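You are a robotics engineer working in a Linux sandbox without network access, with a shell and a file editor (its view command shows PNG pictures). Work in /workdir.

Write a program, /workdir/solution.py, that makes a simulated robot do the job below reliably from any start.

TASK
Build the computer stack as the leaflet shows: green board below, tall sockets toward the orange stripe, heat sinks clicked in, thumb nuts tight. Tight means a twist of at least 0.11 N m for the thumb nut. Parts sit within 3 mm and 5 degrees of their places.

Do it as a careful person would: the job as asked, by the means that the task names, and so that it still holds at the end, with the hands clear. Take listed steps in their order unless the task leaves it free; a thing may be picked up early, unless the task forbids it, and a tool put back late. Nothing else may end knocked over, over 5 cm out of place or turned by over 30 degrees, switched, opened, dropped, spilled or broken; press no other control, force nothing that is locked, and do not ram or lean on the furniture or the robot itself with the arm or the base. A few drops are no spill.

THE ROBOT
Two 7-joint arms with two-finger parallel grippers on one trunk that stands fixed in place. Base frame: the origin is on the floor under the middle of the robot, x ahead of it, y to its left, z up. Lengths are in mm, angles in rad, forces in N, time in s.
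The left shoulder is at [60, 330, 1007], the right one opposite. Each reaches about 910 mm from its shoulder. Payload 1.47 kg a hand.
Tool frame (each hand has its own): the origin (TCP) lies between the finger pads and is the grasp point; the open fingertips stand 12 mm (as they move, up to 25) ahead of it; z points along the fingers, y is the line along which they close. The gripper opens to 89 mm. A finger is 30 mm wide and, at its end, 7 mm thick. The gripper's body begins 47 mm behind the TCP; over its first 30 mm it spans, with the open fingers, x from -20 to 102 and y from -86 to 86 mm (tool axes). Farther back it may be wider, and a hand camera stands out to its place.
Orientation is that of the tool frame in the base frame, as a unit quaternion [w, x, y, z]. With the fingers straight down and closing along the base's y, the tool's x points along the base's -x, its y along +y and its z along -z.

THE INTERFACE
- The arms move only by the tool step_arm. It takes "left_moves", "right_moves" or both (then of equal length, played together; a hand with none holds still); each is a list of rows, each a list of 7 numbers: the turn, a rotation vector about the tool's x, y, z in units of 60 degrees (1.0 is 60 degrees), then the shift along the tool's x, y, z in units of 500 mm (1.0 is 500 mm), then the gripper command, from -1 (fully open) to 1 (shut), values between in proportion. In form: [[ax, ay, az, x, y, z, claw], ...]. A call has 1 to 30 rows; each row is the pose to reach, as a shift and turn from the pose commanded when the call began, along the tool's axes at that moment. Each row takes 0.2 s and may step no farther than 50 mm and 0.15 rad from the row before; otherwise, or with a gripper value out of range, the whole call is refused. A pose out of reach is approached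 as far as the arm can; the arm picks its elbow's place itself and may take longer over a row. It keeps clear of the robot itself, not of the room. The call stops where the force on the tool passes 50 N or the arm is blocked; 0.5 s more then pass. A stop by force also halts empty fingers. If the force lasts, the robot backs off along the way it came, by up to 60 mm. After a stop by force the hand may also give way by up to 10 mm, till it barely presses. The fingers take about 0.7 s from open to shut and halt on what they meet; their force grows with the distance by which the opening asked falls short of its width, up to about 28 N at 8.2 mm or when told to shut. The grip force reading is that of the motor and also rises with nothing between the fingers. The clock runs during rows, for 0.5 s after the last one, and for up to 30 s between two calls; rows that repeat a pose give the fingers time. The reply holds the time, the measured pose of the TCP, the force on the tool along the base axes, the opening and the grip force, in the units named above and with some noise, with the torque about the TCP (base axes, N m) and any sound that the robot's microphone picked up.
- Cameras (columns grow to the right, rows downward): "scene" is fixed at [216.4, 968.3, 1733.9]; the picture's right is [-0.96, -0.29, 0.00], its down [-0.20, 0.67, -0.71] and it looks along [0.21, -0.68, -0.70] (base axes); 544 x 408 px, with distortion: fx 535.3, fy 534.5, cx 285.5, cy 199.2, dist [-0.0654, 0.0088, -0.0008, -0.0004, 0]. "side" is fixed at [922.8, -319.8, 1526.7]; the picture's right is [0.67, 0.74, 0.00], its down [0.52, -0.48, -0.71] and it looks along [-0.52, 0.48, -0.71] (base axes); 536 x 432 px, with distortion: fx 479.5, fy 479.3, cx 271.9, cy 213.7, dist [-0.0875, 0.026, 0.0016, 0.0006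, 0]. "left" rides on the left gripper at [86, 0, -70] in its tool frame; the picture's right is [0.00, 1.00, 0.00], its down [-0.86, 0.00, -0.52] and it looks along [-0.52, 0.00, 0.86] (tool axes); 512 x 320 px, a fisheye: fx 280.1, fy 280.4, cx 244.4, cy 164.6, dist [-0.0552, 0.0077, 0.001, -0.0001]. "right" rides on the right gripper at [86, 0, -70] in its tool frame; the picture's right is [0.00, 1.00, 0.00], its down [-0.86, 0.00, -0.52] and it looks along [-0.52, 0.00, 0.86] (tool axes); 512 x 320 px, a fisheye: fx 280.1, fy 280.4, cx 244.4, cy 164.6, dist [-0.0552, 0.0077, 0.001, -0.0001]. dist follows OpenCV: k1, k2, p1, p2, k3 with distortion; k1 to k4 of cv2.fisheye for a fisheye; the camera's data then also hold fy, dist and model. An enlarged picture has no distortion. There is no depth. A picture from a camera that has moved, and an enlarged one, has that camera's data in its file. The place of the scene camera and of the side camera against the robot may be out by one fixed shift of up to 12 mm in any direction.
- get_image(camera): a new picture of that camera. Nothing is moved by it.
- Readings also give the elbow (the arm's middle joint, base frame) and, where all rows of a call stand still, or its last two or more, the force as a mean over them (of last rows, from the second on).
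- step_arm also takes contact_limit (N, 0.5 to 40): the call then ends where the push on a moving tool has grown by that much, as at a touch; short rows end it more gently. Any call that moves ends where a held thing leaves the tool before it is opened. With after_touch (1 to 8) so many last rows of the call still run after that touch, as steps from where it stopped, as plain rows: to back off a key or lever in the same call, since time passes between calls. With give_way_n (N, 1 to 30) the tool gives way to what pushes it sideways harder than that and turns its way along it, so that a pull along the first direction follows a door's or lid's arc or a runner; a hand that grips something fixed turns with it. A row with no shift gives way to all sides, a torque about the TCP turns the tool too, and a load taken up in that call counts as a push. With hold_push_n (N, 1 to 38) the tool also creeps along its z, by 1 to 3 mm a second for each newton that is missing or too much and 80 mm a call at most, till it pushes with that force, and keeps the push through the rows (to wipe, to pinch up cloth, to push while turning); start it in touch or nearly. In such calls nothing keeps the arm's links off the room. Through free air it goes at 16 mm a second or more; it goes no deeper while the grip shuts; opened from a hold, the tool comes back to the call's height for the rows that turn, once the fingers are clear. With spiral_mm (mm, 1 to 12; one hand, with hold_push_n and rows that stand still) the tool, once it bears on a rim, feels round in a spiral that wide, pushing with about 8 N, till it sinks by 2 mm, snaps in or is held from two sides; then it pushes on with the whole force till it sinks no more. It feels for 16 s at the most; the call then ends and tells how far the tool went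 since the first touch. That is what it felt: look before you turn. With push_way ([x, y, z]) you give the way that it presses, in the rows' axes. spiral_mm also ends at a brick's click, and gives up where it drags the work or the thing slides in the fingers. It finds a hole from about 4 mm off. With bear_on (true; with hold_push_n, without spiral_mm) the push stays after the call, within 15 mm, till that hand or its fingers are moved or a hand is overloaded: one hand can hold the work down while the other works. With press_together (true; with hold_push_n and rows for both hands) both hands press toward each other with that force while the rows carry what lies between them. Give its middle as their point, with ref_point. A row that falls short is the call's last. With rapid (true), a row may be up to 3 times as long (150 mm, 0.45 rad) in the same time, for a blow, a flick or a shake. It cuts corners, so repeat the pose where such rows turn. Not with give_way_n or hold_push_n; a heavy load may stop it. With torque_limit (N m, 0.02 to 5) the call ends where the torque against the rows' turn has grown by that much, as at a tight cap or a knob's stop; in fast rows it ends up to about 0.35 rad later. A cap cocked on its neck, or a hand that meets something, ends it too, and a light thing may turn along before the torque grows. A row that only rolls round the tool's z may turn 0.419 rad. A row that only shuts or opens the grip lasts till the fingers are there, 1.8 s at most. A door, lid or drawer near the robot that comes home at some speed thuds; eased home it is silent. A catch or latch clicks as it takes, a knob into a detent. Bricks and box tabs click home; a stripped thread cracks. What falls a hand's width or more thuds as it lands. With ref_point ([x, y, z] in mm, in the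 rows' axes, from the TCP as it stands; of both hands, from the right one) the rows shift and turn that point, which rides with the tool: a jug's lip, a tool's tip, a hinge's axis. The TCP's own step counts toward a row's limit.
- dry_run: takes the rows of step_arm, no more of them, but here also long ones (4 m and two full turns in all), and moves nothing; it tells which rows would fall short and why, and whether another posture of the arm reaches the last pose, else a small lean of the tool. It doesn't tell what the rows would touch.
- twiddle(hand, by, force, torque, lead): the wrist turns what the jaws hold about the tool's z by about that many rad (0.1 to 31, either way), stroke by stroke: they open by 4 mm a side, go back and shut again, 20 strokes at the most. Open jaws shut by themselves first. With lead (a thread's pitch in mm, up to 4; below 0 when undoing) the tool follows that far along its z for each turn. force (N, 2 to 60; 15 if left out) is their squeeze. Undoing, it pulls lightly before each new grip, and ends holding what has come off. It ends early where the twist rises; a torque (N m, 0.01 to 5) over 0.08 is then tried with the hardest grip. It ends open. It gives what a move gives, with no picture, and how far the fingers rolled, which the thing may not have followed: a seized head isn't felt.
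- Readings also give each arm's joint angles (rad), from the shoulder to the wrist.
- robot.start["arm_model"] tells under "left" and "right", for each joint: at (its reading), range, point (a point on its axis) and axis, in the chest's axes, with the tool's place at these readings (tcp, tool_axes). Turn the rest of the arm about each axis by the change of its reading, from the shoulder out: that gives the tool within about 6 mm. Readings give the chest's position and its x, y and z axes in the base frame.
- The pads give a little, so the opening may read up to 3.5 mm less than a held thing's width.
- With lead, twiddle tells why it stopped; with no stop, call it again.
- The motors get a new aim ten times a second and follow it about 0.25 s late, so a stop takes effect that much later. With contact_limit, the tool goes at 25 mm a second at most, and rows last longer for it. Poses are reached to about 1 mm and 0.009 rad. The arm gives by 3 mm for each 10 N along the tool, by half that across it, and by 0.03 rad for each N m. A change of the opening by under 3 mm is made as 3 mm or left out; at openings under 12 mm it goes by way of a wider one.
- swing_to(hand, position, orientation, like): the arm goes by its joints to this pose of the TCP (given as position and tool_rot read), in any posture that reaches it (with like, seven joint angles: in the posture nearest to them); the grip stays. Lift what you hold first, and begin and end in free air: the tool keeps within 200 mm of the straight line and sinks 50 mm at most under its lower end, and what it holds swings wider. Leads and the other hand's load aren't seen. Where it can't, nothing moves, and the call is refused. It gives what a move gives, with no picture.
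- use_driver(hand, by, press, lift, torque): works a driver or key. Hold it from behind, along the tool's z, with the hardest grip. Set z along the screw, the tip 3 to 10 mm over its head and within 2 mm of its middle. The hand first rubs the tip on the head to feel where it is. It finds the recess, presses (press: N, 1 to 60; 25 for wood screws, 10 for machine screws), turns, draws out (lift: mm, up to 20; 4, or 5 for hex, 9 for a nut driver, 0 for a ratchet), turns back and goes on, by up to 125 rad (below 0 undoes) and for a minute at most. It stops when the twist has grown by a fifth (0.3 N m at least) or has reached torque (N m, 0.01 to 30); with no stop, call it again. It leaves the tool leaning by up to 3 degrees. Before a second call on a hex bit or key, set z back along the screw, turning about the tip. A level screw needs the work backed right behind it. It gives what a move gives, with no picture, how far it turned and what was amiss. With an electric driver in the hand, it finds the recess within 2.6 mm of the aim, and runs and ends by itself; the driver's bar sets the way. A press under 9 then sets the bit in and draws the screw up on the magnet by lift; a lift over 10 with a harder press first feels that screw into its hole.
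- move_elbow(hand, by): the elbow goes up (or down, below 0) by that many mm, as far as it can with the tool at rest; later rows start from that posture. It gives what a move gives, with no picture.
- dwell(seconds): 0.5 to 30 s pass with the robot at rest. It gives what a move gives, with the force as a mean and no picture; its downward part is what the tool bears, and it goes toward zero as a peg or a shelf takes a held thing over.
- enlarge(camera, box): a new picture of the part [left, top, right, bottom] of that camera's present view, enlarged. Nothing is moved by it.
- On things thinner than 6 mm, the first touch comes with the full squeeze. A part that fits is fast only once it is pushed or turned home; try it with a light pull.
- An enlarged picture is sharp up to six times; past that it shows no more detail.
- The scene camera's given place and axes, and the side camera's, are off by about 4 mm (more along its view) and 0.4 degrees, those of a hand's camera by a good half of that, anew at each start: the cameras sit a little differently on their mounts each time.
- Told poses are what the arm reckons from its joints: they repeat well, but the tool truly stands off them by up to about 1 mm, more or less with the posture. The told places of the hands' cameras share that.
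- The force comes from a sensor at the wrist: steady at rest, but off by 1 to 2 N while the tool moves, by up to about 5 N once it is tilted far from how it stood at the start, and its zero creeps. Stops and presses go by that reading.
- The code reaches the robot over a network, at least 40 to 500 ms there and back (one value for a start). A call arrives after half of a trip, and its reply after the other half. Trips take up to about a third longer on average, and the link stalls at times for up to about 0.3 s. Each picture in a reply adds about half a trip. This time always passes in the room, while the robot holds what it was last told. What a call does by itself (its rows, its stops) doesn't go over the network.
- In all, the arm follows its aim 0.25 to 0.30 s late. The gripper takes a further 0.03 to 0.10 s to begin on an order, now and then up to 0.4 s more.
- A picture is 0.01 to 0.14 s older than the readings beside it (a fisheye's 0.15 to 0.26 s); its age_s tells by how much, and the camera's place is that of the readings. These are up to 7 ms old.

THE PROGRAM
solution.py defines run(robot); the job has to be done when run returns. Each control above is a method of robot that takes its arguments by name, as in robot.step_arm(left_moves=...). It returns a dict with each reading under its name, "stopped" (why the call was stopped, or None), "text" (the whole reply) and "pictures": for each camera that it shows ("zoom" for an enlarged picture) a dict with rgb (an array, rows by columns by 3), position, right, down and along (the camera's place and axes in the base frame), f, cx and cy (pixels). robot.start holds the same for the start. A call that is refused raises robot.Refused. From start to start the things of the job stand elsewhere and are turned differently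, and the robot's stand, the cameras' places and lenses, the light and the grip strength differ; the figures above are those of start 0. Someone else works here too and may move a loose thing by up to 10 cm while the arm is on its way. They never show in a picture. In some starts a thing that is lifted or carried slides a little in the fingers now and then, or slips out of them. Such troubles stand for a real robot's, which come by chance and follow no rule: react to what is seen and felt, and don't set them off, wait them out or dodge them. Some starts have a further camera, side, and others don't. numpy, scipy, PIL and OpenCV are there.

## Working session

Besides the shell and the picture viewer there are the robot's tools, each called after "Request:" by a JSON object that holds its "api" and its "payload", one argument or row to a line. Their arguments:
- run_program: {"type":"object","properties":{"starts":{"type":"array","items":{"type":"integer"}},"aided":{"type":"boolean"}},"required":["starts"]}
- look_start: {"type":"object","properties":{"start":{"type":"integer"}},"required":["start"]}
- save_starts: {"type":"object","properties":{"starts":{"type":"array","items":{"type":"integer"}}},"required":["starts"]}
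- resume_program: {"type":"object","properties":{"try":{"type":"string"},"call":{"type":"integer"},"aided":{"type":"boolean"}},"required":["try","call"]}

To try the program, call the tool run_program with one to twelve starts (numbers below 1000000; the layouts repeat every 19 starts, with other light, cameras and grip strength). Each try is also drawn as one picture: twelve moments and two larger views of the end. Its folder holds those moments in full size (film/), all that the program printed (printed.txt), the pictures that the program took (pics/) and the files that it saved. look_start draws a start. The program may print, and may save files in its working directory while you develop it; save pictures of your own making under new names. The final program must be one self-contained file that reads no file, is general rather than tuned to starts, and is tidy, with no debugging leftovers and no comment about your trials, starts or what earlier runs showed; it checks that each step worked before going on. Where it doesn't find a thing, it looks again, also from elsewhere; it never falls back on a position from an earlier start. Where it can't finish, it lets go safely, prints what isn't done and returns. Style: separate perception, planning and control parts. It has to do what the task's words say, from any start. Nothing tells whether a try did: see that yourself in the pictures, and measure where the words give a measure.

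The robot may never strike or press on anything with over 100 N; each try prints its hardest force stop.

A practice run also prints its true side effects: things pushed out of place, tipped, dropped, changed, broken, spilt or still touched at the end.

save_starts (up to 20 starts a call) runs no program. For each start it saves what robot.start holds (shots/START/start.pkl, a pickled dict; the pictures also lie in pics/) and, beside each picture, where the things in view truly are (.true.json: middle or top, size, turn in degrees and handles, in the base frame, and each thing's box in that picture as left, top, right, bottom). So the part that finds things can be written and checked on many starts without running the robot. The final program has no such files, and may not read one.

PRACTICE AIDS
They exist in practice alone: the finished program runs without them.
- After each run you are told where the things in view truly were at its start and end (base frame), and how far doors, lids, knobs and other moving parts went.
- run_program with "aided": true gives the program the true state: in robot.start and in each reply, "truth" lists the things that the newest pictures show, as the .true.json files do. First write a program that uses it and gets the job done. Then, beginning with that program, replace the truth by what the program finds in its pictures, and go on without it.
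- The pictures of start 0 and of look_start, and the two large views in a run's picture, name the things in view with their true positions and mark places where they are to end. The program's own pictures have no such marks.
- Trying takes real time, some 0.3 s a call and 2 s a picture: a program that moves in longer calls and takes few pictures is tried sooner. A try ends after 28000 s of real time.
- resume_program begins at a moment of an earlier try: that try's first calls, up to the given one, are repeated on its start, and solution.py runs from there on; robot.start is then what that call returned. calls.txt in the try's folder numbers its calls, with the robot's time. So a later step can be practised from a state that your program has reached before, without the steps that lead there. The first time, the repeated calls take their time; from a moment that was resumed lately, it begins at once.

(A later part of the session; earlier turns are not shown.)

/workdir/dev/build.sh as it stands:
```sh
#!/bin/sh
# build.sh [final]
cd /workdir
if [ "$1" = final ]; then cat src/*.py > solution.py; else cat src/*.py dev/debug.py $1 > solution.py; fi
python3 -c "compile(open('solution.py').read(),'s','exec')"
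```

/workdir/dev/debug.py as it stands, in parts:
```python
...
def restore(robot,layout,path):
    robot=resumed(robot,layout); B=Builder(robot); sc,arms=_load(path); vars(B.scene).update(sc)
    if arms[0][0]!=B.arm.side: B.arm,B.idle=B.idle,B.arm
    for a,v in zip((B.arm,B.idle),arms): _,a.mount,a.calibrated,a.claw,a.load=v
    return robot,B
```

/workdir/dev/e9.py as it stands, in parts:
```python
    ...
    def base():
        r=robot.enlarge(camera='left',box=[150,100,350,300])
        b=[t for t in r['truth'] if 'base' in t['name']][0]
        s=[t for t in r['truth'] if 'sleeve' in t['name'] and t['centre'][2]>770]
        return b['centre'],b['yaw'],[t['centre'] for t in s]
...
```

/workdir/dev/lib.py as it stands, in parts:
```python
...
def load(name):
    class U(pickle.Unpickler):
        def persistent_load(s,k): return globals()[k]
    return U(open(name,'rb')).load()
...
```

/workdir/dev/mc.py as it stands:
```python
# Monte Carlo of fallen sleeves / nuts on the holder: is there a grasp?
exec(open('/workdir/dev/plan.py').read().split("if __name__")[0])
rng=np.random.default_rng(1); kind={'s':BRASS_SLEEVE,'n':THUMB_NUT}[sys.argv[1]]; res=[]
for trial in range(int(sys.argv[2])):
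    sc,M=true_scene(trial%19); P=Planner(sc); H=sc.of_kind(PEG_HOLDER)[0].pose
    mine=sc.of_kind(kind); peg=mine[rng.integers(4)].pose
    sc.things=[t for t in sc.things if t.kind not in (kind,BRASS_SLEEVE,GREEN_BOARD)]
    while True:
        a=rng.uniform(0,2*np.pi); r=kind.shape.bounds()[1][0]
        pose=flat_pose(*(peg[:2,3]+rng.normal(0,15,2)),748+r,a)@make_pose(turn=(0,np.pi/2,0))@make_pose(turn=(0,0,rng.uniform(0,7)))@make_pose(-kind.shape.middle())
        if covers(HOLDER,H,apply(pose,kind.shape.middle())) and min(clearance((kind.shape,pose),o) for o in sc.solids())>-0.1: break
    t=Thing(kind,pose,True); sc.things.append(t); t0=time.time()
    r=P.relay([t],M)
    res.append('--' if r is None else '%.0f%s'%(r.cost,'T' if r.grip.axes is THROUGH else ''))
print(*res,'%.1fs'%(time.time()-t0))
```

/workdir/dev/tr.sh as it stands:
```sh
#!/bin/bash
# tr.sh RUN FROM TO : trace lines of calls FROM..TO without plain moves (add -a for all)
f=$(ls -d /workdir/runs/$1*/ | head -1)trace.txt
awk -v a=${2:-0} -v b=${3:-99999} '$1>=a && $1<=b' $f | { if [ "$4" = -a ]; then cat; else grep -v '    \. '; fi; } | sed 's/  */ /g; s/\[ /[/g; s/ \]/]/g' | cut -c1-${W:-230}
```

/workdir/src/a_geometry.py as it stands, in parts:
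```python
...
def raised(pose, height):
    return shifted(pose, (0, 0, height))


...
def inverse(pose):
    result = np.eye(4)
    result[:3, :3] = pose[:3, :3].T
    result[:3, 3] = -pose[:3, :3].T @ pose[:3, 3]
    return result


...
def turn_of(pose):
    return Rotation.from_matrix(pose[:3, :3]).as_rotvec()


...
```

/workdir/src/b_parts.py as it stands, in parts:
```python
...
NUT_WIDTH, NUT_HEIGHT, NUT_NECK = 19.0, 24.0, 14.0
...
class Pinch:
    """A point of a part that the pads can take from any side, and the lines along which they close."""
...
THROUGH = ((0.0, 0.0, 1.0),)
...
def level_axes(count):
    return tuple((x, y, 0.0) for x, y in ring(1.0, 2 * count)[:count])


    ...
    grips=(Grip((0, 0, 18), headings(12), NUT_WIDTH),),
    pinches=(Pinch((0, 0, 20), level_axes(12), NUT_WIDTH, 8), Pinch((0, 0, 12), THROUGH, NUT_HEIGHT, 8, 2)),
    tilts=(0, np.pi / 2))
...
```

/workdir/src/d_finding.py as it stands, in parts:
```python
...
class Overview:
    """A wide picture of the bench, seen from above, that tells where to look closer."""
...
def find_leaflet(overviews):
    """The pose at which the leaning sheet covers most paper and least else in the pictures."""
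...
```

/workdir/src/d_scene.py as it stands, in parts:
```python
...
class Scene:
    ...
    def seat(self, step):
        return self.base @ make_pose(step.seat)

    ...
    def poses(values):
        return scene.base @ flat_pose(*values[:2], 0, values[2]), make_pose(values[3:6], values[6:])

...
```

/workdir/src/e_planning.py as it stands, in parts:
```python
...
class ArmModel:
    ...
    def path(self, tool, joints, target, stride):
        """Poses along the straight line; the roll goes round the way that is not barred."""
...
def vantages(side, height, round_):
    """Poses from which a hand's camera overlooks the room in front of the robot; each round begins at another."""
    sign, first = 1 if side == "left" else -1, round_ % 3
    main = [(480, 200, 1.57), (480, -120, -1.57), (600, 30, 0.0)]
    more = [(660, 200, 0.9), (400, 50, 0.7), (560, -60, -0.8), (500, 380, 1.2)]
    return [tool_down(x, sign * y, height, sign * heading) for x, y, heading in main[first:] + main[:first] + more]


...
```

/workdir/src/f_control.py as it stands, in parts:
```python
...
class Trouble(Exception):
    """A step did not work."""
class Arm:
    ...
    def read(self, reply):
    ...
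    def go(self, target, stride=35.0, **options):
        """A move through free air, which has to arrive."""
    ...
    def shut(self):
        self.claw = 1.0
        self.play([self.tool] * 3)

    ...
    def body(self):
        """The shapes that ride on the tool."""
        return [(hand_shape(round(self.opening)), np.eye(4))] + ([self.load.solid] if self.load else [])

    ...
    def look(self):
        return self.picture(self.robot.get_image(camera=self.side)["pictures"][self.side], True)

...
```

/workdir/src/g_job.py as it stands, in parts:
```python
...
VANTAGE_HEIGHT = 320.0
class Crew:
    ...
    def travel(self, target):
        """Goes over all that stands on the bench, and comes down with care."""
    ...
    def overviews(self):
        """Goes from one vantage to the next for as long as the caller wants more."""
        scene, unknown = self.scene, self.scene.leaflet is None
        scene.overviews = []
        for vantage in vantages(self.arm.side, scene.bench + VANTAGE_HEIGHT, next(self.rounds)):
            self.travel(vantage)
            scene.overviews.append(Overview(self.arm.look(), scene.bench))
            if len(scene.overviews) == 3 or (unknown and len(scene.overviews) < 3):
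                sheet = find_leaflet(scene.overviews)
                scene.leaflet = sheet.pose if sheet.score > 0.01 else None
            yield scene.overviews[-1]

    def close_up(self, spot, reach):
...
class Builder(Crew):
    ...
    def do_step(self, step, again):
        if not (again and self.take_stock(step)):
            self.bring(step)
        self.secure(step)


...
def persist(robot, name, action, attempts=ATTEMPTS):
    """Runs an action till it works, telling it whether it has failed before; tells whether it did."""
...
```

```bash
cd /workdir && cat src/c_picture.py src/d_finding.py; cat dev/plan.py dev/lib.py
```

```text
# ======================================================================================
# Perception: pictures, and the poses of known shapes in them
# ======================================================================================

SURE = 0.88     # a share of matching edges that no wrong pose reaches


class Picture:
    """A picture with its camera and the hand in front of it; `mount` corrects the told pose."""

    def __init__(self, data, mount=np.eye(4), hand=()):
        self.hand = list(hand)
        self.rgb = np.ascontiguousarray(data["rgb"])
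        self.height, self.width = self.rgb.shape[:2]
        axes = np.stack([data["right"], data["down"], data["along"]], axis=1)
        self.told = make_pose(data["position"], Rotation.from_matrix(axes).as_rotvec())
        self.pose = self.told @ mount
        self.focal = np.array([data["f"], data.get("fy", data["f"])], float)
        self.centre = np.array([data["cx"], data["cy"]], float) - 0.5
        self.model, self.dist = data.get("model"), data.get("dist")
        self.smooth = cv2.GaussianBlur(np.sqrt(self.rgb.astype(np.float32) + 4) * 16, (0, 0), 0.9)

    @property
    def eye(self):
        return self.pose[:3, 3]

    def project(self, points, pose=None):
        """Pixels of points given in the base frame."""
        local = apply(inverse(self.pose if pose is None else pose), points)
        flat = local[..., :2] / np.maximum(local[..., 2:], 1e-3)
        square = (flat ** 2).sum(axis=-1, keepdims=True)
        if self.model == "fisheye":
            radius = np.sqrt(square) + 1e-9
            angle = np.arctan(radius)
            flat = flat / radius * angle * np.polyval([*self.dist[::-1], 1], angle ** 2)
        elif self.model == "radial":
            k1, k2, p1, p2, k3 = self.dist
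            near = np.minimum(square, 1.5)
            skew = 2 * flat.prod(axis=-1, keepdims=True) * (p1, p2)
            skew += (square + 2 * flat ** 2) * (p2, p1)
            flat = flat * np.polyval([k3, k2, k1, 1], near) + skew * (square < 1.5)
        return flat * self.focal + self.centre

    def inside(self, pixels, margin=2):
        limit = (self.width - 1 - margin, self.height - 1 - margin)
        return ((pixels >= margin) & (pixels <= limit)).all(axis=-1)

    def sample(self, image, pixels):
        pixels = np.clip(pixels, -10, 5000).astype(np.float32)
        return cv2.remap(image, pixels[..., 0], pixels[..., 1], cv2.INTER_LINEAR,
                         borderMode=cv2.BORDER_REPLICATE)

    def colours(self, points):
        return self.sample(self.rgb, self.project(points)[None])[0].astype(float)

    def covered(self, solids):
        """The pixels that placed shapes take up, each counted as if it had no hollows."""
        mask = np.zeros((self.height, self.width), np.uint8)
        for shape, pose in solids:
            for points in shape.pieces():
                points = apply(pose, points)
                ahead = (points - self.eye) @ self.pose[:3, 2] > 20
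                if ahead.all():
                    pixels = self.project(points).clip(-5000, 5000).round().astype(np.int32)
                    cv2.fillConvexPoly(mask, cv2.convexHull(pixels), 1)
        return cv2.dilate(mask, np.ones((5, 5))) > 0

    def grain(self, point):
        """The size of a pixel at a point."""
        return np.linalg.norm(point - self.eye) / self.focal[0]

    def drop(self, points, height):
        """Where the lines of sight through points meet a level plane."""
        sight = points - self.eye
        return self.eye + sight * ((height - self.eye[2]) / sight[..., 2:])


class Plan:
    """A picture redrawn as a square of a level plane seen from above; rows run along y."""

    def __init__(self, picture, middle, radius, height, cell):
        steps = np.arange(-int(radius / cell), int(radius / cell) + 1) * cell
        self.xs, self.ys, self.cell = middle[0] + steps, middle[1] + steps, cell
        x, y = np.meshgrid(self.xs, self.ys)
        self.pixels = picture.project(np.stack([x, y, np.full_like(x, height)], axis=-1))
        self.seen = picture.inside(self.pixels)
        self.picture = picture

    def rgb(self):
        return self.picture.sample(self.picture.rgb, self.pixels) * self.seen[..., None]

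    def edge_field(self):
        """Edge directions as doubled angles, with a length that levels off at one."""
        image = self.picture.sample(self.picture.smooth, self.pixels)
        image = cv2.GaussianBlur(image, (0, 0), 0.7)
        dx, dy = (cv2.Sobel(image, cv2.CV_32F, *order) / 8 for order in ((1, 0), (0, 1)))
        xx, xy, yy = (dx * dx).sum(axis=2), (dx * dy).sum(axis=2), (dy * dy).sum(axis=2)
        weight = self.seen / (xx + yy + 25.0)
        return np.dstack([(xx - yy) * weight, 2 * xy * weight]).astype(np.float32)


@dataclass
class Fit:
    """A pose found in pictures, with the share of the expected edges that are there."""
    pose: np.ndarray
    score: float


def visible_edges(picture, shape, pose, hiders=()):
    """Points and tangents, in the shape's frame, of the edges that a picture should show."""
    eye = apply(inverse(pose), picture.eye)
    points, tangents = shape.facing(eye)
    keep = ~shape.hides(eye, points + 0.5 * unit(eye - points), -0.1)
    points, tangents = points[keep], tangents[keep]
    keep = ~hidden_by((*picture.hand, *hiders), picture.eye, apply(pose, points), 0.4)
    return points[keep], tangents[keep]


def search(picture, shape, pose, radius, turns, cell, hiders):
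    """Slides and turns a shape on the level about a pose; gives the few poses that match best."""
    low, high = shape.bounds()
    level = np.median(apply(pose, shape.edges[:, 0])[:, 2])
    middle = picture.drop(apply(pose, (low + high) / 2), level)
    reach = max(np.linalg.norm(picture.drop(apply(pose, shape.corners()), level) - middle, axis=1))
    half = int(min(reach, 150) / cell) + 2
    plan = Plan(picture, middle, (half + int(radius / cell) + 0.5) * cell, level, cell)
    edges = plan.edge_field()
    scores = []
    for turn in turns:
        trial = turned(pose, (0, 0, turn))
        points, tangents = visible_edges(picture, shape, trial, hiders)
        spots = picture.drop(apply(trial, points), level)
        ways = picture.drop(apply(trial, points + 0.1 * tangents), level) - spots
        across = 2 * np.arctan2(ways[:, 1], ways[:, 0]) + np.pi
        cells = np.rint((spots - middle)[:, :2] / cell).astype(int).clip(-half, half) + half
        kernel = np.zeros((2 * half + 1, 2 * half + 1, 2), np.float32)
        np.add.at(kernel, (cells[:, 1], cells[:, 0]), np.stack([np.cos(across), np.sin(across)], 1))
        scores.append(cv2.matchTemplate(edges, kernel, cv2.TM_CCORR) / max(len(points), 10))
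    best = np.max(scores, axis=0)
    rows, columns = np.nonzero((best == cv2.dilate(best, np.ones((3, 3)))) & (best >= 0.75 * best.max()))
    peaks = sorted(zip(rows, columns), key=lambda peak: -best[peak])[:5]
    return [shifted(turned(pose, (0, 0, turns[np.argmax([score[row, column] for score in scores])])),
                    (*(np.array([column, row]) - len(best) // 2) * cell, 0)) for row, column in peaks]


def nearest_edges(picture, pixels, normals, reach):
    """Looks along each normal for a strong, near edge; gives its offset and its weight."""
    offsets = np.arange(-int(reach) - 2, int(reach) + 3, dtype=float)
    line = pixels[:, None] + offsets[:, None] * normals[:, None]
    sideways = normals[:, None, ::-1] * (-1, 1)
    profile = sum(picture.sample(picture.smooth, line + k * sideways) for k in (-1.5, 0, 1.5)) / 3
    slope = np.linalg.norm(profile[:, 2:] - profile[:, :-2], axis=2) / 2
    before, here, after = slope[:, :-2], slope[:, 1:-1], slope[:, 2:]
    peak = (here >= before) & (here > after) & (here > 1.5)
    where = offsets[2:-2] + (before - after) / np.minimum(2 * (before - 2 * here + after), -1e-6)
    strength = peak * here / (here + 5.0)
    best = (strength * np.exp(-(where / reach) ** 2)).argmax(axis=1)
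    rows = np.arange(len(pixels))
    return where[rows, best] * peak[rows, best], strength[rows, best]


def fit_pose(pictures, shape, guess, slack, hiders=(), reach=2.5):
    """Pulls a shape's edges onto those of the pictures.

    `slack` is the expected error of the guess: sideways, in height, in tilt and in turn.
    """
    spread, nudges = np.repeat(slack, (2, 1, 2, 1)), np.repeat((1e-2, 1e-4), 3)
    values = np.zeros(6)

    def pose_of(v):
        return shifted(turned(guess, v[3:]), v[:3])

    def pixels_of(picture, points, v):
        return picture.project(apply(pose_of(v), points))

    for span in np.geomspace(reach, 0.5, 7):
        normal, pull, hits = np.diag(spread ** -2), -values / spread ** 2, []
        for picture in pictures:
            points, tangents = visible_edges(picture, shape, pose_of(values), hiders)
            pixels, grain = pixels_of(picture, points, values), picture.grain(guess[:3, 3])
            ways = pixels_of(picture, points + 0.1 * tangents, values) - pixels
            keep = picture.inside(pixels, 4) & (np.linalg.norm(ways, axis=1) * grain > 0.02)
            if keep.sum() < 8:
                continue
            points, pixels, normals = points[keep], pixels[keep], unit(ways[keep])[:, ::-1] * (-1, 1)
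            window = max(span / grain, 2.0)
            errors, strength = nearest_edges(picture, pixels, normals, window)
            slopes = np.stack([
                ((pixels_of(picture, points, values + nudge) - pixels) * normals).sum(axis=1) / size
                for nudge, size in zip(np.diag(nudges), nudges)], axis=1)
            weights = strength / (1 + (2.5 * errors / window) ** 2) / (window * 0.75) ** 2
            normal += slopes.T @ (slopes * weights[:, None])
            pull += slopes.T @ (errors * weights)
            hits.append((strength > 0.3) & (np.abs(errors) < max(0.35 / grain, 1.0)))
        if not hits:
            return Fit(guess, 0.0)
        values += np.linalg.solve(normal, pull)
    return Fit(pose_of(values), float(np.concatenate(hits).mean()))


def match(picture, shape, guesses, radius, turns, slack, hiders=(), good=0.85):
    """The best fit of a shape within `radius` of any of the guessed poses."""
    best = Fit(guesses[0], 0.0)
    for guess in guesses:
        cell = float(np.clip(max(1.5 * picture.grain(guess[:3, 3]), radius / 60), 0.4, 2.0))
        for rough in [*search(picture, shape, guess, radius, turns, cell, hiders), guess]:
            fit = fit_pose([picture], shape, rough, slack, hiders, reach=1.0 + 1.5 * cell)
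            best = max(best, fit, key=lambda f: f.score)
            if best.score > SURE:
                return best
        if best.score > good:
            break
    return best


# ======================================================================================
# Perception: finding things on the bench
# ======================================================================================

def tint(rgb, grey=(128, 128, 128)):
    """Hue in degrees, chroma and lightness, against a colour that counts as grey."""
    light = np.log(np.asarray(rgb, np.float32) + 8) - np.log(np.asarray(grey, np.float32) + 8)
    red, yellow = light[..., 0] - light[..., 1], light[..., 1] - light[..., 2]
    return np.degrees(np.arctan2(yellow, red)), np.hypot(red, yellow), light.mean(axis=-1)


def hue_gap(hue, other):
    return np.abs((hue - other + 180) % 360 - 180)


def has_colour(picture, kind, pose):
    if kind.hue is None:
        return True
    points, normals = kind.paint[:, 0], kind.paint[:, 1]
    facing = (unit(apply(inverse(pose), picture.eye) - points) * normals).sum(axis=1) > 0.15
    hue, chroma, _ = tint(picture.colours(apply(pose, points)))
    return (facing & (hue_gap(hue, kind.hue) < 32) & (chroma > 0.12)).sum() > 0.3 * facing.sum()


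class Overview:
    """A wide picture of the bench, seen from above, that tells where to look closer."""

    CELL = 2.0

    def __init__(self, picture, bench):
        self.picture, self.bench = picture, bench
        self.plan = Plan(picture, picture.eye + 150 * picture.pose[:3, 2], 520, bench + 12, self.CELL)
        x, y = np.meshgrid(self.plan.xs, self.plan.ys)
        self.points = np.stack([x, y, np.full_like(x, bench + 12)], axis=-1)
        self.seen = self.plan.seen & ~self.behind(picture.hand)
        rgb = self.plan.rgb()
        _, chroma, light = tint(rgb)
        self.rough = np.hypot(*(cv2.Sobel(light, cv2.CV_32F, *o) / 8 for o in ((1, 0), (0, 1))))
        plain = self.seen & (self.blur(self.rough, 5) < 0.015)
        top = plain & (chroma < 0.3) & (np.abs(light) < 0.6)
        self.grey = np.median(rgb[top if top.any() else self.seen], axis=0)
        self.hue, self.chroma, self.light = tint(rgb, self.grey)
        self.bare = plain & (self.chroma < 0.07) & (self.light > -0.65)
        self.rooms = cv2.distanceTransform(self.bare.astype(np.uint8), cv2.DIST_L2, 5) * self.CELL

    def blur(self, image, size):
        return cv2.GaussianBlur(image.astype(np.float32), (0, 0), size / self.CELL)

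    def behind(self, solids):
        """The cells that placed shapes cover in the picture."""
        coarse = self.points[1::3, 1::3]
        hidden = hidden_by(solids, self.picture.eye, coarse.reshape(-1, 3), 3.0)
        hidden = hidden.reshape(coarse.shape[:2]).astype(np.uint8)
        return cv2.resize(hidden, self.points.shape[1::-1], interpolation=cv2.INTER_NEAREST) > 0

    def spots(self, kind, count, known=()):
        """The likeliest places of a kind of part, away from the shapes already known."""
        free = self.seen & ~self.behind([(outline_of(shape), pose) for shape, pose in known])
        if kind.hue is None:
            mark = np.minimum(self.rough / 0.035, 1) * (self.chroma < 0.12) * (self.light > -1) * free
            blobs = (self.blur(mark, kind.size / 3.5) - 0.3) * np.minimum(5 * self.blur(self.bare, 22), 1)
        else:
            mark = np.exp(-(hue_gap(self.hue, kind.hue) / 14) ** 2) * np.clip(self.chroma * 4 - 0.6, 0, 1)
            blobs = self.blur(mark * free, kind.size / 3.5) - 0.7 * self.blur(self.chroma > 0.3, kind.size)
        reach = int(kind.size / self.CELL / 2) * 2 + 5
        peaks = (blobs == cv2.dilate(blobs, np.ones((reach, reach)))) & (blobs > 0.05) & free
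        order = np.argsort(-blobs[peaks])[:count]
        return list(self.points[peaks][order])

    def room(self, points):
        """How far the bench shows bare round each of these points."""
        cells = np.rint((points[:, :2] - self.points[0, 0, :2]) / self.CELL).astype(int)
        return np.pad(self.rooms, 1)[tuple((cells[:, ::-1] + 1).clip(0, len(self.rooms) + 1).T)]

    def paper(self):
        """Lines of sight, each with 1 where it meets cream or white and -1 where it does not."""
        rgb = cv2.GaussianBlur(self.picture.rgb, (0, 0), 1)
        hue, chroma, light = tint(rgb, self.grey)
        cream = (hue_gap(hue, 53) < 40) & (chroma > 0.05) & (light > -0.4)
        white = (light > 0.3) | (rgb.min(axis=2) > 248)
        paper = ((cream | white) & (chroma < 0.25)).astype(np.float32)
        paper = cv2.morphologyEx(paper, cv2.MORPH_OPEN, np.ones((3, 3)))
        paper = cv2.morphologyEx(paper, cv2.MORPH_CLOSE, np.ones((11, 11)))
        across, down = np.meshgrid(np.arange(-1, 1, 0.02), np.arange(-0.6, 0.6, 0.02))
        sights = np.stack([np.tan(across), np.tan(down) / np.cos(across), np.ones_like(down)], -1)
        points = apply(self.picture.pose, 400 * unit(sights.reshape(-1, 3)))
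        pixels, eye = self.picture.project(points), self.picture.eye
        keep = self.picture.inside(pixels) & ~hidden_by(self.picture.hand, eye, points, 3.0)
        return points[keep] - eye, 2 * self.picture.sample(paper, pixels[keep][None])[0] - 1


def find_leaflet(overviews):
    """The pose at which the leaning sheet covers most paper and least else in the pictures."""
    lean, bench = make_pose(turn=(LEAFLET_SLOPE, 0, 0)), overviews[0].bench
    sights, votes = zip(*(view.paper() for view in overviews))
    eyes = np.concatenate([np.tile(v.picture.eye, (len(s), 1)) for v, s in zip(overviews, sights)])
    sights, votes = np.concatenate(sights), np.concatenate(votes)
    middle = flat_pose(*eyes.mean(axis=0)[:2], bench, -np.pi / 2)
    best = Fit(middle, 0.0)
    for turn, shift, count, thin in ((1.5, 500, 41, 7), (0.15, 40, 13, 2), (0.03, 8, 7, 1)):
        middle, cell = best.pose, 6.0
        for yaw, back in itertools.product(np.linspace(-turn, turn, count),
                                           np.linspace(-shift, shift, count)):
            foot = middle @ flat_pose(0, 0, 0, yaw) @ flat_pose(0, back, 0)
            eye = apply(inverse(foot @ lean), eyes[::thin])
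            sight = sights[::thin] @ (foot @ lean)[:3, :3]
            met = eye - sight * eye[:, 2:] / np.minimum(sight[:, 2:], -1e-6)
            on = (eye[:, 2] > 0) & (met[:, 1] > 0) & (met[:, 1] < LEAFLET_LENGTH)
            columns = np.clip(met[on, 0] / cell + 200, 0, 400).astype(int)
            sums = np.convolve(np.bincount(columns, votes[::thin][on], 401)[1:-1],
                               np.ones(round(LEAFLET_WIDTH / cell)), "same") * thin / len(votes)
            if sums.max() > best.score or best.pose is middle:
                along = (np.flatnonzero(sums == sums.max()).mean() - 199) * cell
                best = Fit(foot @ flat_pose(along, 0, 0), float(sums.max()))
    return Fit(best.pose @ lean, best.score)


def outline_of(shape):
    """The box round a shape."""
    box = Shape(shape.spacing)
    box.solid(*np.transpose(shape.bounds()))
    return box


exec(open('/workdir/dev/sv.py').read())
import time,sys
KM={'green circuit board':GREEN_BOARD,'purple circuit board':PURPLE_BOARD,'brass sleeve':BRASS_SLEEVE,'thumb nut':THUMB_NUT,'heat sink':HEAT_SINK,'board rest':BOARD_REST,'peg holder':PEG_HOLDER}
def true_scene(s):
    pics,T=survey_set(s); st=pickle.load(open(f'/workdir/shots/{s}/start.pkl','rb'))
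    sc=Scene(740.,leaflet_steps()); M=[ArmModel(st,'left'),ArmModel(st,'right')]
    for t in T:
        if t['name'] in KM: k=KM[t['name']]; sc.things.append(Thing(k,tpose(t)))
        elif 'base' in t['name']: sc.base=tpose(t)
        elif 'leaflet' in t['name']: sc.leaflet=tpose(t)@flat_pose(0,-96.5,0)@make_pose(turn=(LEAFLET_SLOPE,0,0))
    for p in pics: p.hand=[(hand_shape(88.8),tool_of(p))]
    sc.overviews=[Overview(p,740.) for p in pics]
    return sc,M
if __name__=='__main__':
  for s in map(int,sys.argv[1:] or range(19)):
    sc,M=true_scene(s); P=Planner(sc)
    out=[]; t0=time.time(); nv=[len(P.views_round(m,sc.base[:3,3],CALIBRATION_VIEWS)) for m in M]
    for step in leaflet_steps():
        r=P.fitting(step,M)
        if r is None: out.append('NONE  '); th=(sc.of_kind(step.kind)+[None])[0]
        else:
            th=r.thing; lean=np.arccos(-r.hold[2,2].clip(-1,1)); out.append('%s%.1f%s%s'%('L' if r.model.shoulder[1]>0 else 'R',r.cost,'/%.0f'%np.degrees(lean) if lean>.01 else '  ','s' if r.grip.tip[0] else ''))
            if r.model is not M[0]: M.reverse()
        if th: sc.things.remove(th)
        sc.fitted.append(step)
    print('%2d'%s,nv,*out,'%.1fs'%(time.time()-t0))
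import glob, pickle, json, os
for _f in sorted(glob.glob('/workdir/src/*.py')):
    exec(compile(open(_f).read(),_f,'exec'))
np.set_printoptions(precision=2,suppress=True,linewidth=160)
def loadpic(path,mount=np.eye(4)):
    c=json.load(open(path+'.json')); c['rgb']=cv2.imread(path+'.png')[:,:,::-1].copy(); return Picture(c,mount)
def draw(pic,items,hiders=(),scale=1.5,text=None):
    im=cv2.resize(pic.rgb,None,fx=scale,fy=scale,interpolation=cv2.INTER_CUBIC)
    for shape,pose in items:
        p,t=visible_edges(pic,shape,pose,hiders)
        for u,v in (pic.project(apply(pose,p))+0.5)*scale-0.5:
            if abs(u)<4000 and abs(v)<4000: cv2.circle(im,(int(u*16),int(v*16)),12,(255,0,255),-1,cv2.LINE_AA,4)
    if text: cv2.putText(im,text,(4,14),0,0.5,(255,255,0),1)
    return im
def sheet(ims,cols,out='/tmp/m.png'):
    H=max(i.shape[0] for i in ims); W=max(i.shape[1] for i in ims); rows=-(-len(ims)//cols)
    M=np.zeros((rows*H,cols*W,3),np.uint8)
    for k,i in enumerate(ims): M[k//cols*H:k//cols*H+i.shape[0],k%cols*W:k%cols*W+i.shape[1]]=i
    cv2.imwrite(out,M[:,:,::-1])
def pp(pose): return '%s %s'%(pose[:3,3],np.degrees(Rotation.from_matrix(pose[:3,:3]).as_euler('xyz')))
def truth(s):
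    th={}
    for f in sorted(glob.glob(f'/workdir/shots/{s%19}/pics/*.true.json')):
        for t in json.load(open(f))['things']: th[(t['name'],tuple(t['centre']))]=t
    return list(th.values())
def load(name):
    class U(pickle.Unpickler):
        def persistent_load(s,k): return globals()[k]
    return U(open(name,'rb')).load()
def load_stray(name):
    pics,sc,kind,spot=load(name); sc.overviews=[Overview(*v) for v in sc.overviews]; return pics,sc,kind,spot
```

```bash
cd /workdir && ls runs/023_start53 | head -40; cat runs/023_start53/printed.txt | head -30; grep -n "state_\|> bring\|!!" runs/023_start53/trace.txt | head -40
```

```text
calls.txt
film
film.png
pics
printed.txt
solution.py
state_107.pkl
state_175.pkl
state_204.pkl
state_230.pkl
state_244.pkl
state_315.pkl
state_382.pkl
state_449.pkl
state_516.pkl
state_588.pkl
state_68.pkl
state_99.pkl
stray_315.pkl
stray_382.pkl
stray_449.pkl
stray_516.pkl
stray_588.pkl
stray_656.pkl
stray_666.pkl
trace.txt
lower heat sink: the heat sink is not where it was
sleeve 3: stopped in row 4 (left hand): the held thing left the tool; the commanded pose is now the measured one
sleeve 3: no sleeve can be taken
sleeve 3: no sleeve can be taken
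sleeve 3: no sleeve can be taken
sleeve 3: no sleeve can be taken
sleeve 3: no sleeve can be taken
sleeve 3: no sleeve can be taken
Not done: sleeve 3, sleeve 4, purple board, upper heat sink, thumb nut 1, thumb nut 2, thumb nut 3, thumb nut 4
elbow 1200.1
69:  68  111.9 > bring green board
118:  99  161.7 > bring lower heat sink
129: 107  174.3 !! take the heat sink is not where it was
130: 107  174.3 !! bring the heat sink is not where it was
172: 140  213.8 > bring lower heat sink
230: 175  265.5 > bring sleeve 1
278: 204  308.8 > bring sleeve 2
323: 230  346.3 > bring sleeve 3
343: 244  367.0 !! insert stopped in row 4 (left hand): the held thing left the tool; the commanded pose is now the measured one
344: 244  367.0 !! bring stopped in row 4 (left hand): the held thing left the tool; the commanded pose is now the measured one
426: 315  455.7 > bring sleeve 3
429: 315  455.7 !! bring no sleeve can be taken
510: 382  546.6 > bring sleeve 3
513: 382  546.6 !! bring no sleeve can be taken
595: 449  636.6 > bring sleeve 3
598: 449  636.6 !! bring no sleeve can be taken
679: 516  726.4 > bring sleeve 3
682: 516  726.4 !! bring no sleeve can be taken
767: 588  821.7 > bring sleeve 3
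770: 588  821.7 !! bring no sleeve can be taken
859: 666  936.2 > bring sleeve 3
862: 666  936.2 !! bring no sleeve can be taken
```

```bash
cd /workdir && cat > dev/e11.py <<'EOF'
def run(robot):
  try:
    robot,B=restore(robot,53%19,'/workdir/runs/023_start53/state_244.pkl'); sc=B.scene
    print(persist(robot,'x',lambda again:B.do_step(sc.to_do[0],True),3))
  except Exception: print(traceback.format_exc()[-900:])
  print('elbow',_S.get('elbow'))
EOF
dev/build.sh dev/e11.py; sed -n 240,248p runs/023_start53/calls.txt
```

```text
240 361.9 s step_arm
241 363.4 s step_arm
242 363.6 s enlarge
243 365.7 s step_arm
244 367.0 s step_arm
245 368.4 s step_arm
246 370.1 s step_arm
247 371.2 s step_arm
248 373.0 s step_arm
```

Request:
{"api": "resume_program", "payload": {
  "try": "023_start53",
  "call": 244
}}

```text
start 53: the program ran to its end; ended at 490 s after 90 calls; force stops 0; side effects: none; picture: runs/024_start53/film.png
truly, at the start (base frame, mm): stack base middle [557.0, 140.0, 772.0], turned 145.0 degrees; green circuit board middle [433.0, 300.0, 765.0], turned -89.0 degrees; purple circuit board middle [533.0, 301.0, 765.0], turned -89.0 degrees; brass sleeve middle [388.0, -7.0, 763.0], turned -87.0 degrees; brass sleeve middle [432.0, -5.0, 763.0], turned -87.0 degrees; brass sleeve middle [476.0, -2.0, 763.0], turned -87.0 degrees; brass sleeve middle [520.0, 0.0, 763.0], turned -87.0 degrees; heat sink middle [611.0, 278.0, 748.0], turned 127.0 degrees; heat sink middle [328.0, 2.0, 748.0], turned 108.0 degrees; thumb nut middle [391.0, -53.0, 760.0], turned 93.0 degrees; thumb nut middle [435.0, -51.0, 760.0], turned 93.0 degrees; thumb nut middle [479.0, -48.0, 760.0], turned 93.0 degrees; thumb nut middle [523.0,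 -45.0, 760.0], turned 93.0 degrees; board rest middle [483.0, 301.0, 748.0], turned -89.0 degrees; peg holder middle [456.0, -26.0, 748.0], turned -87.0 degrees; folded orange t-shirt middle [445.0, 495.0, 771.0], turned -89.0 degrees
truly, at the end (base frame, mm): stack base middle [557.0, 140.0, 772.0], turned 145.0 degrees; green circuit board middle [557.0, 140.0, 770.0], turned 145.0 degrees; purple circuit board middle [533.0, 301.0, 765.0], turned -89.0 degrees; brass sleeve middle [510.0, 143.0, 779.0], turned -60.0 degrees; brass sleeve middle [603.0, 137.0, 779.0], turned -73.0 degrees; brass sleeve middle [454.0, -5.0, 753.0], turned 62.0 degrees; brass sleeve middle [575.0, 98.0, 779.0], turned -105.0 degrees; heat sink middle [611.0, 278.0, 748.0], turned 127.0 degrees; heat sink middle [558.0, 140.0, 773.0], turned 145.0 degrees; thumb nut middle [391.0, -53.0, 760.0], turned 93.0 degrees; thumb nut middle [435.0, -51.0, 760.0], turned 93.0 degrees; thumb nut middle [479.0, -48.0, 760.0], turned 93.0 degrees; thumb nut middle [523.0, -45.0, 760.0], turned 93.0 degrees; stack leaflet middle [806.0, 166.0, 873.0], turned -94.0 degrees; board rest middle [483.0, 301.0, 748.0], turned -89.0 degrees; peg holder middle [456.0, -26.0, 748.0], turned -87.0 degrees
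True
elbow 1201.1
```

```bash
cd /workdir && cat > dev/e11.py <<'EOF'
def run(robot):
  try:
    robot,B=restore(robot,53%19,'/workdir/runs/023_start53/state_244.pkl'); sc=B.scene
    print(persist(robot,'x',lambda again:B.do_step(sc.to_do[0],True),3))
    sc.fitted.append(sc.to_do.pop(0)); B.planner.tried=[]
    print(persist(robot,'y',lambda again:B.do_step(sc.to_do[0],again),3))
  except Exception: print(traceback.format_exc()[-900:])
  print('elbow',_S.get('elbow'))
EOF
dev/build.sh dev/e11.py
```

```text
(no output)
```

Request:
{"api": "resume_program", "payload": {
  "try": "023_start53",
  "call": 244
}}

```text
start 53: the program ran to its end; ended at 368 s after 2 calls; force stops 0; side effects: st spacer2 is still touched; picture: runs/025_start53/film.png
truly, at the start (base frame, mm): stack base middle [557.0, 140.0, 772.0], turned 145.0 degrees; green circuit board middle [433.0, 300.0, 765.0], turned -89.0 degrees; purple circuit board middle [533.0, 301.0, 765.0], turned -89.0 degrees; brass sleeve middle [388.0, -7.0, 763.0], turned -87.0 degrees; brass sleeve middle [432.0, -5.0, 763.0], turned -87.0 degrees; brass sleeve middle [476.0, -2.0, 763.0], turned -87.0 degrees; brass sleeve middle [520.0, 0.0, 763.0], turned -87.0 degrees; heat sink middle [611.0, 278.0, 748.0], turned 127.0 degrees; heat sink middle [328.0, 2.0, 748.0], turned 108.0 degrees; thumb nut middle [391.0, -53.0, 760.0], turned 93.0 degrees; thumb nut middle [435.0, -51.0, 760.0], turned 93.0 degrees; thumb nut middle [479.0, -48.0, 760.0], turned 93.0 degrees; thumb nut middle [523.0, -45.0, 760.0], turned 93.0 degrees; board rest middle [483.0, 301.0, 748.0], turned -89.0 degrees; peg holder middle [456.0, -26.0, 748.0], turned -87.0 degrees; folded orange t-shirt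 middle [445.0, 495.0, 771.0], turned -89.0 degrees
truly, at the end (base frame, mm): stack base middle [557.0, 140.0, 772.0], turned 145.0 degrees; green circuit board middle [557.0, 140.0, 770.0], turned 145.0 degrees; purple circuit board middle [533.0, 301.0, 765.0], turned -89.0 degrees; brass sleeve middle [510.0, 143.0, 779.0], turned -60.0 degrees; brass sleeve middle [432.0, -5.0, 763.0], turned -87.0 degrees; brass sleeve middle [476.0, -2.0, 860.0], turned -93.0 degrees; brass sleeve middle [575.0, 98.0, 779.0], turned -105.0 degrees; heat sink middle [611.0, 278.0, 748.0], turned 127.0 degrees; heat sink middle [558.0, 140.0, 773.0], turned 145.0 degrees; thumb nut middle [391.0, -53.0, 760.0], turned 93.0 degrees; thumb nut middle [435.0, -51.0, 760.0], turned 93.0 degrees; thumb nut middle [479.0, -48.0, 760.0], turned 93.0 degrees; thumb nut middle [523.0, -46.0, 760.0], turned 93.0 degrees; peg holder middle [456.0, -27.0, 748.0], turned -87.0 degrees; board rest middle [483.0, 301.0, 748.0], turned -89.0 degrees; stack leaflet middle [806.0, 166.0, 873.0], turned -94.0 degrees
m(spots) - kind.shape.radius()
           ~~~~~~~~~~^^^^^^^
  File "solution.py", line 970, in room
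    return np.max([view.room(points) for view in self.overviews], axis=0)
           ~~~~~~^^^^^^^^^^^^^^^^^^^^^^^^^^^^^^^^^^^^^^^^^^^^^^^^^^^^^^^^
    return _wrapreduction(a, np.maximum, 'max', axis, None, out,
                          keepdims=keepdims, initial=initial, where=where)
    return ufunc.reduce(obj, axis, dtype, out, **passkwargs)
           ~~~~~~~~~~~~^^^^^^^^^^^^^^^^^^^^^^^^^^^^^^^^^^^^^
ValueError: zero-size array to reduction operation maximum which has no identity

elbow None
```

```bash
cd /workdir && W=200 dev/tr.sh 023_start53 236 250 -a; echo; W=200 dev/tr.sh 024_start53 0 8 -a; echo; W=200 dev/tr.sh 025_start53 0 8 -a | head; head -5 runs/025_start53/calls.txt; tail -4 runs/025_start53/calls.txt; sed -n 242,250p runs/024_start53/calls.txt
```

```text
 236 356.7 l step 4 {'contact_limit': 8} [474.7 0.6 834.] F [-0.2 0.1 0.1] Tz 0.01 w 20.9 q7 0.0 e1260 
 237 357.8 . l step 2 [476.2 0. 836.6] F [-0.4 0.3 -0.3] Tz 0.01 w 20.9 q7 0.0 e1260 
 238 357.8 match SLEEVE 0.99 [476.83 -1.95 750.02][0.17 0.34 0.] d [1.21 -2.01 2.2] 0.0s
 238 357.8 fit_pose SLEEVE 0.99 [475.69 -1.39 747.82][0.01 0. -0.] d [-0.06 -0.01 0.] 0.0s
 239 359.3 . l step 2 [475.3 -1.6 835.6] F [-0.5 0.4 -0.3] Tz 0.01 w 20.9 q7 0.0 e1259 
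 240 361.9 l step 5 {'contact_limit': 5} [475.8 -1.4 790.1] F [-0.4 0.4 -0.2] Tz 0.0 w 20.9 q7 0.0 e1245 
 241 363.4 . l step 3 [475.7 -1.5 790.6] F [-0.7 0.2 -0.3] Tz 0.0 w 10.8 q7 0.0 e1245 
 242 363.4 fit_pose SLEEVE 0.99 [475.8 -0.73 747.82][0. 0.02 0.] d [0.1 0.65 0.] 0.0s
 243 365.7 . l step 6 [475.6 -0.9 806.6] F [-0.4 0.1 -0.8] Tz 0.01 w 10.3 q7 0.0 e1251 
 243 365.7 > insert sleeve 3 
 244 367.0 l step 4 [475.6 -0.8 887.2] F [-0.3 0.3 -0.4] Tz 0.01 w 0.0 q7 0.1 e1272 stopped in row 4 (left hand): the held thing left the tool 
 244 367.0 !! insert stopped in row 4 (left hand): the held thing left the tool; the commanded pose is now the measured one
 244 367.0 !! bring stopped in row 4 (left hand): the held thing left the tool; the commanded pose is now the measured one
 244 367.0 > take_stock sleeve 3
 244 367.0 > free_hand
 245 368.4 . l step 2 [475.8 -0.9 887.2] F [-0.4 0.2 -0.2] Tz 0.01 w 9.9 q7 0.1 e1272 
 246 370.1 . l step 5 [475.3 -1.4 932.5] F [-0.6 0.2 -0.3] Tz 0.01 w 9.9 q7 0.1 e1279 
 247 371.2 . l step 2 [475.7 -0.8 962.3] F [-0.2 0. -0.3] Tz 0.01 w 9.9 q7 0.1 e1282 
 248 373.0 . l step 2 [475.7 -0.7 962.] F [-0.3 0.2 -0.3] Tz 0.01 w 88.9 q7 0.1 e1282 
 248 373.0 > overlook sleeve 3
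 249 375.2 . l step 7 [602.1 137.8 889.9] F [-0.4 0.2 -0.2] Tz 0.01 w 88.9 q7 -0.1 e1249 
 250 375.2 match STACK 0.77 [557.12 140.49 740.36][-0.01 0.05 144.68] d [0.67 -0.33 0.53] 0.6s
 250 375.2 fit_pose BASE 0.82 [556.23 140.86 739.82][-0.11 -0.01 144.64] d [-0.53 0.28 0.] 0.0s
 250 375.2 > seen_height sleeve 3

 0 0.0 > take_stock sleeve 3
 0 0.0 > free_hand
 1 369.0 . l step 2 [475.9 -1.1 887.3] F [-0.5 0.2 -0.2] Tz 0.01 w 9.9 q7 0.1 e1272 
 2 370.5 . l step 4 [475.5 -0.9 932.1] F [-0.5 0.3 -0.3] Tz 0.01 w 9.9 q7 0.1 e1279 
 3 371.7 . l step 2 [475.4 -1.1 962.3] F [-0.2 0.4 -0.3] Tz 0.01 w 9.9 q7 0.1 e1282 
 4 373.4 . l step 2 [475.4 -1.1 962.2] F [-0.4 0.2 -0.3] Tz 0.0 w 88.9 q7 0.1 e1282 
 4 373.4 > overlook sleeve 3
 5 375.6 . l step 7 [602.1 139. 890.2] F [0. 0.3 0.2] Tz 0.0 w 88.9 q7 -0.1 e1249 
 6 376.8 . l step 2 [602.2 137.4 890.4] F [-0.3 0.4 -0.2] Tz 0.01 w 88.9 q7 -0.1 e1249 
 7 377.9 . l step 2 [602.2 137.6 889.] F [-0.7 1. -0.6] Tz 0.01 w 88.9 q7 -0.1 e1249 
 8 377.9 match STACK 0.78 [557.12 140.02 740.48][-0.05 0.01 144.73] d [0.67 -0.8 0.66] 0.6s
 8 377.9 fit_pose BASE 0.81 [556.11 140.43 739.82][-0.13 -0.04 144.67] d [-0.57 0.32 0.] 0.0s
 8 377.9 > seen_height sleeve 3

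 0 0.0 > take_stock sleeve 3
 0 0.0 > free_hand
 0 0.0 > put_down
1 4.3 s step_arm
2 8.4 s step_arm
3 9.6 s step_arm
4 13.9 s step_arm
5 18.1 s step_arm
243 365.7 s step_arm
244 367.2 s step_arm
245 367.4 s get_image
246 367.8 s get_image
242 363.6 s enlarge
243 365.7 s step_arm
244 367.0 s step_arm
245 367.2 s get_image
246 367.6 s get_image
247 369.0 s step_arm
248 370.5 s step_arm
249 371.7 s step_arm
250 373.4 s step_arm
```

```bash
cd /workdir && python3 - <<'EOF'
import re
p='src/b_parts.py'; s=open(p).read()
s=s.replace("""    pinches=(Pinch((0, 0, 20), level_axes(12), NUT_WIDTH, 8), Pinch((0, 0, 12), THROUGH, NUT_HEIGHT, 8, 2)),""",
"""    pinches=(Pinch((0, 0, 20), level_axes(12), NUT_WIDTH, 6), Pinch((0, 0, 6), level_axes(12), 9.8, 6, 1),
             Pinch((0, 0, 12), THROUGH, NUT_HEIGHT, 6, 2)),""")
open(p,'w').write(s)
p='src/g_job.py'; s=open(p).read()
s=s.replace("""        scene, unknown = self.scene, self.scene.leaflet is None
        scene.overviews = []
        for vantage in vantages(self.arm.side, scene.bench + VANTAGE_HEIGHT, next(self.rounds)):
            self.travel(vantage)
            scene.overviews.append(Overview(self.arm.look(), scene.bench))
            if len(scene.overviews) == 3 or (unknown and len(scene.overviews) < 3):
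                sheet = find_leaflet(scene.overviews)
                scene.leaflet = sheet.pose if sheet.score > 0.01 else None
            yield scene.overviews[-1]
""","""        scene, unknown, views = self.scene, self.scene.leaflet is None, []
        for vantage in vantages(self.arm.side, scene.bench + VANTAGE_HEIGHT, next(self.rounds)):
            self.travel(vantage)
            views.append(Overview(self.arm.look(), scene.bench))
            scene.overviews = views
            if len(views) == 3 or (unknown and len(views) < 3):
                sheet = find_leaflet(views)
                scene.leaflet = sheet.pose if sheet.score > 0.01 else None
            yield views[-1]
""")
open(p,'w').write(s)
EOF
time python3 dev/mc.py n 38
```

```text
21 18 19 20 24 24T 22 17 17 19 23 17 20 24 24T 17 23 23 17 21 24 16 20 21 23 23 16 23 17 23 22 22 23 24 18 24T 25T 17 0.7s
real	0m38.930s
user	0m38.821s
sys	0m0.383s
```

```bash
cd /workdir && cat > dev/drops.py <<'EOF'

# dev: lets parts fall on purpose to practise the recovery
_ins=Builder.insert
def _insert(s,step,goal):
    if 'drop' not in _S:
        rng=_S['rng']=np.random.default_rng(int(abs(s.scene.base[0,3]*1000+s.scene.base[1,3]*77)))
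        _S['drop']=[rng.choice(['green board','purple board']),rng.choice(['lower heat sink','upper heat sink']),'sleeve %d'%rng.integers(1,5),'thumb nut %d'%rng.integers(1,5)]
    if step.name in _S['drop']:
        _S['drop'].remove(step.name); rng=_S['rng']
        arm=s.arm; target=raised(goal,step.mouth-step.seat[2]+20)@inverse(arm.load.pose)
        route=s.planner.route(arm.model,arm.tool,arm.joints,target,arm.body())
        if rng.random()<0.35: poses=arm.model.path(arm.tool,arm.joints,route[0],35.); how='lift'
        else:
            arm.go(route[0]); poses=arm.model.path(arm.tool,arm.joints,route[-1],35.)[:28]; how='way'
        k=rng.integers(len(poses)); poses=(poses+poses[-1:]*2)[:k+2]; op=float(np.clip(1-2*(arm.opening+5)/88.8,-1,1))
        steps=[inverse(arm.tool)@p for p in poses]
        rows=[[*(turn_of(t)/(np.pi/3)),*(t[:3,3]/500),1.0 if i<k else op] for i,t in enumerate(steps)]
        arm.read(arm.robot.step_arm(**{arm.side+'_moves':np.array(rows).tolist()}))
        arm.shut(); raise Trouble('DEV %s %d'%(how,k))
    return _ins(s,step,goal)
Builder.insert=_insert
EOF
dev/build.sh dev/drops.py
```

```text
(no output)
```

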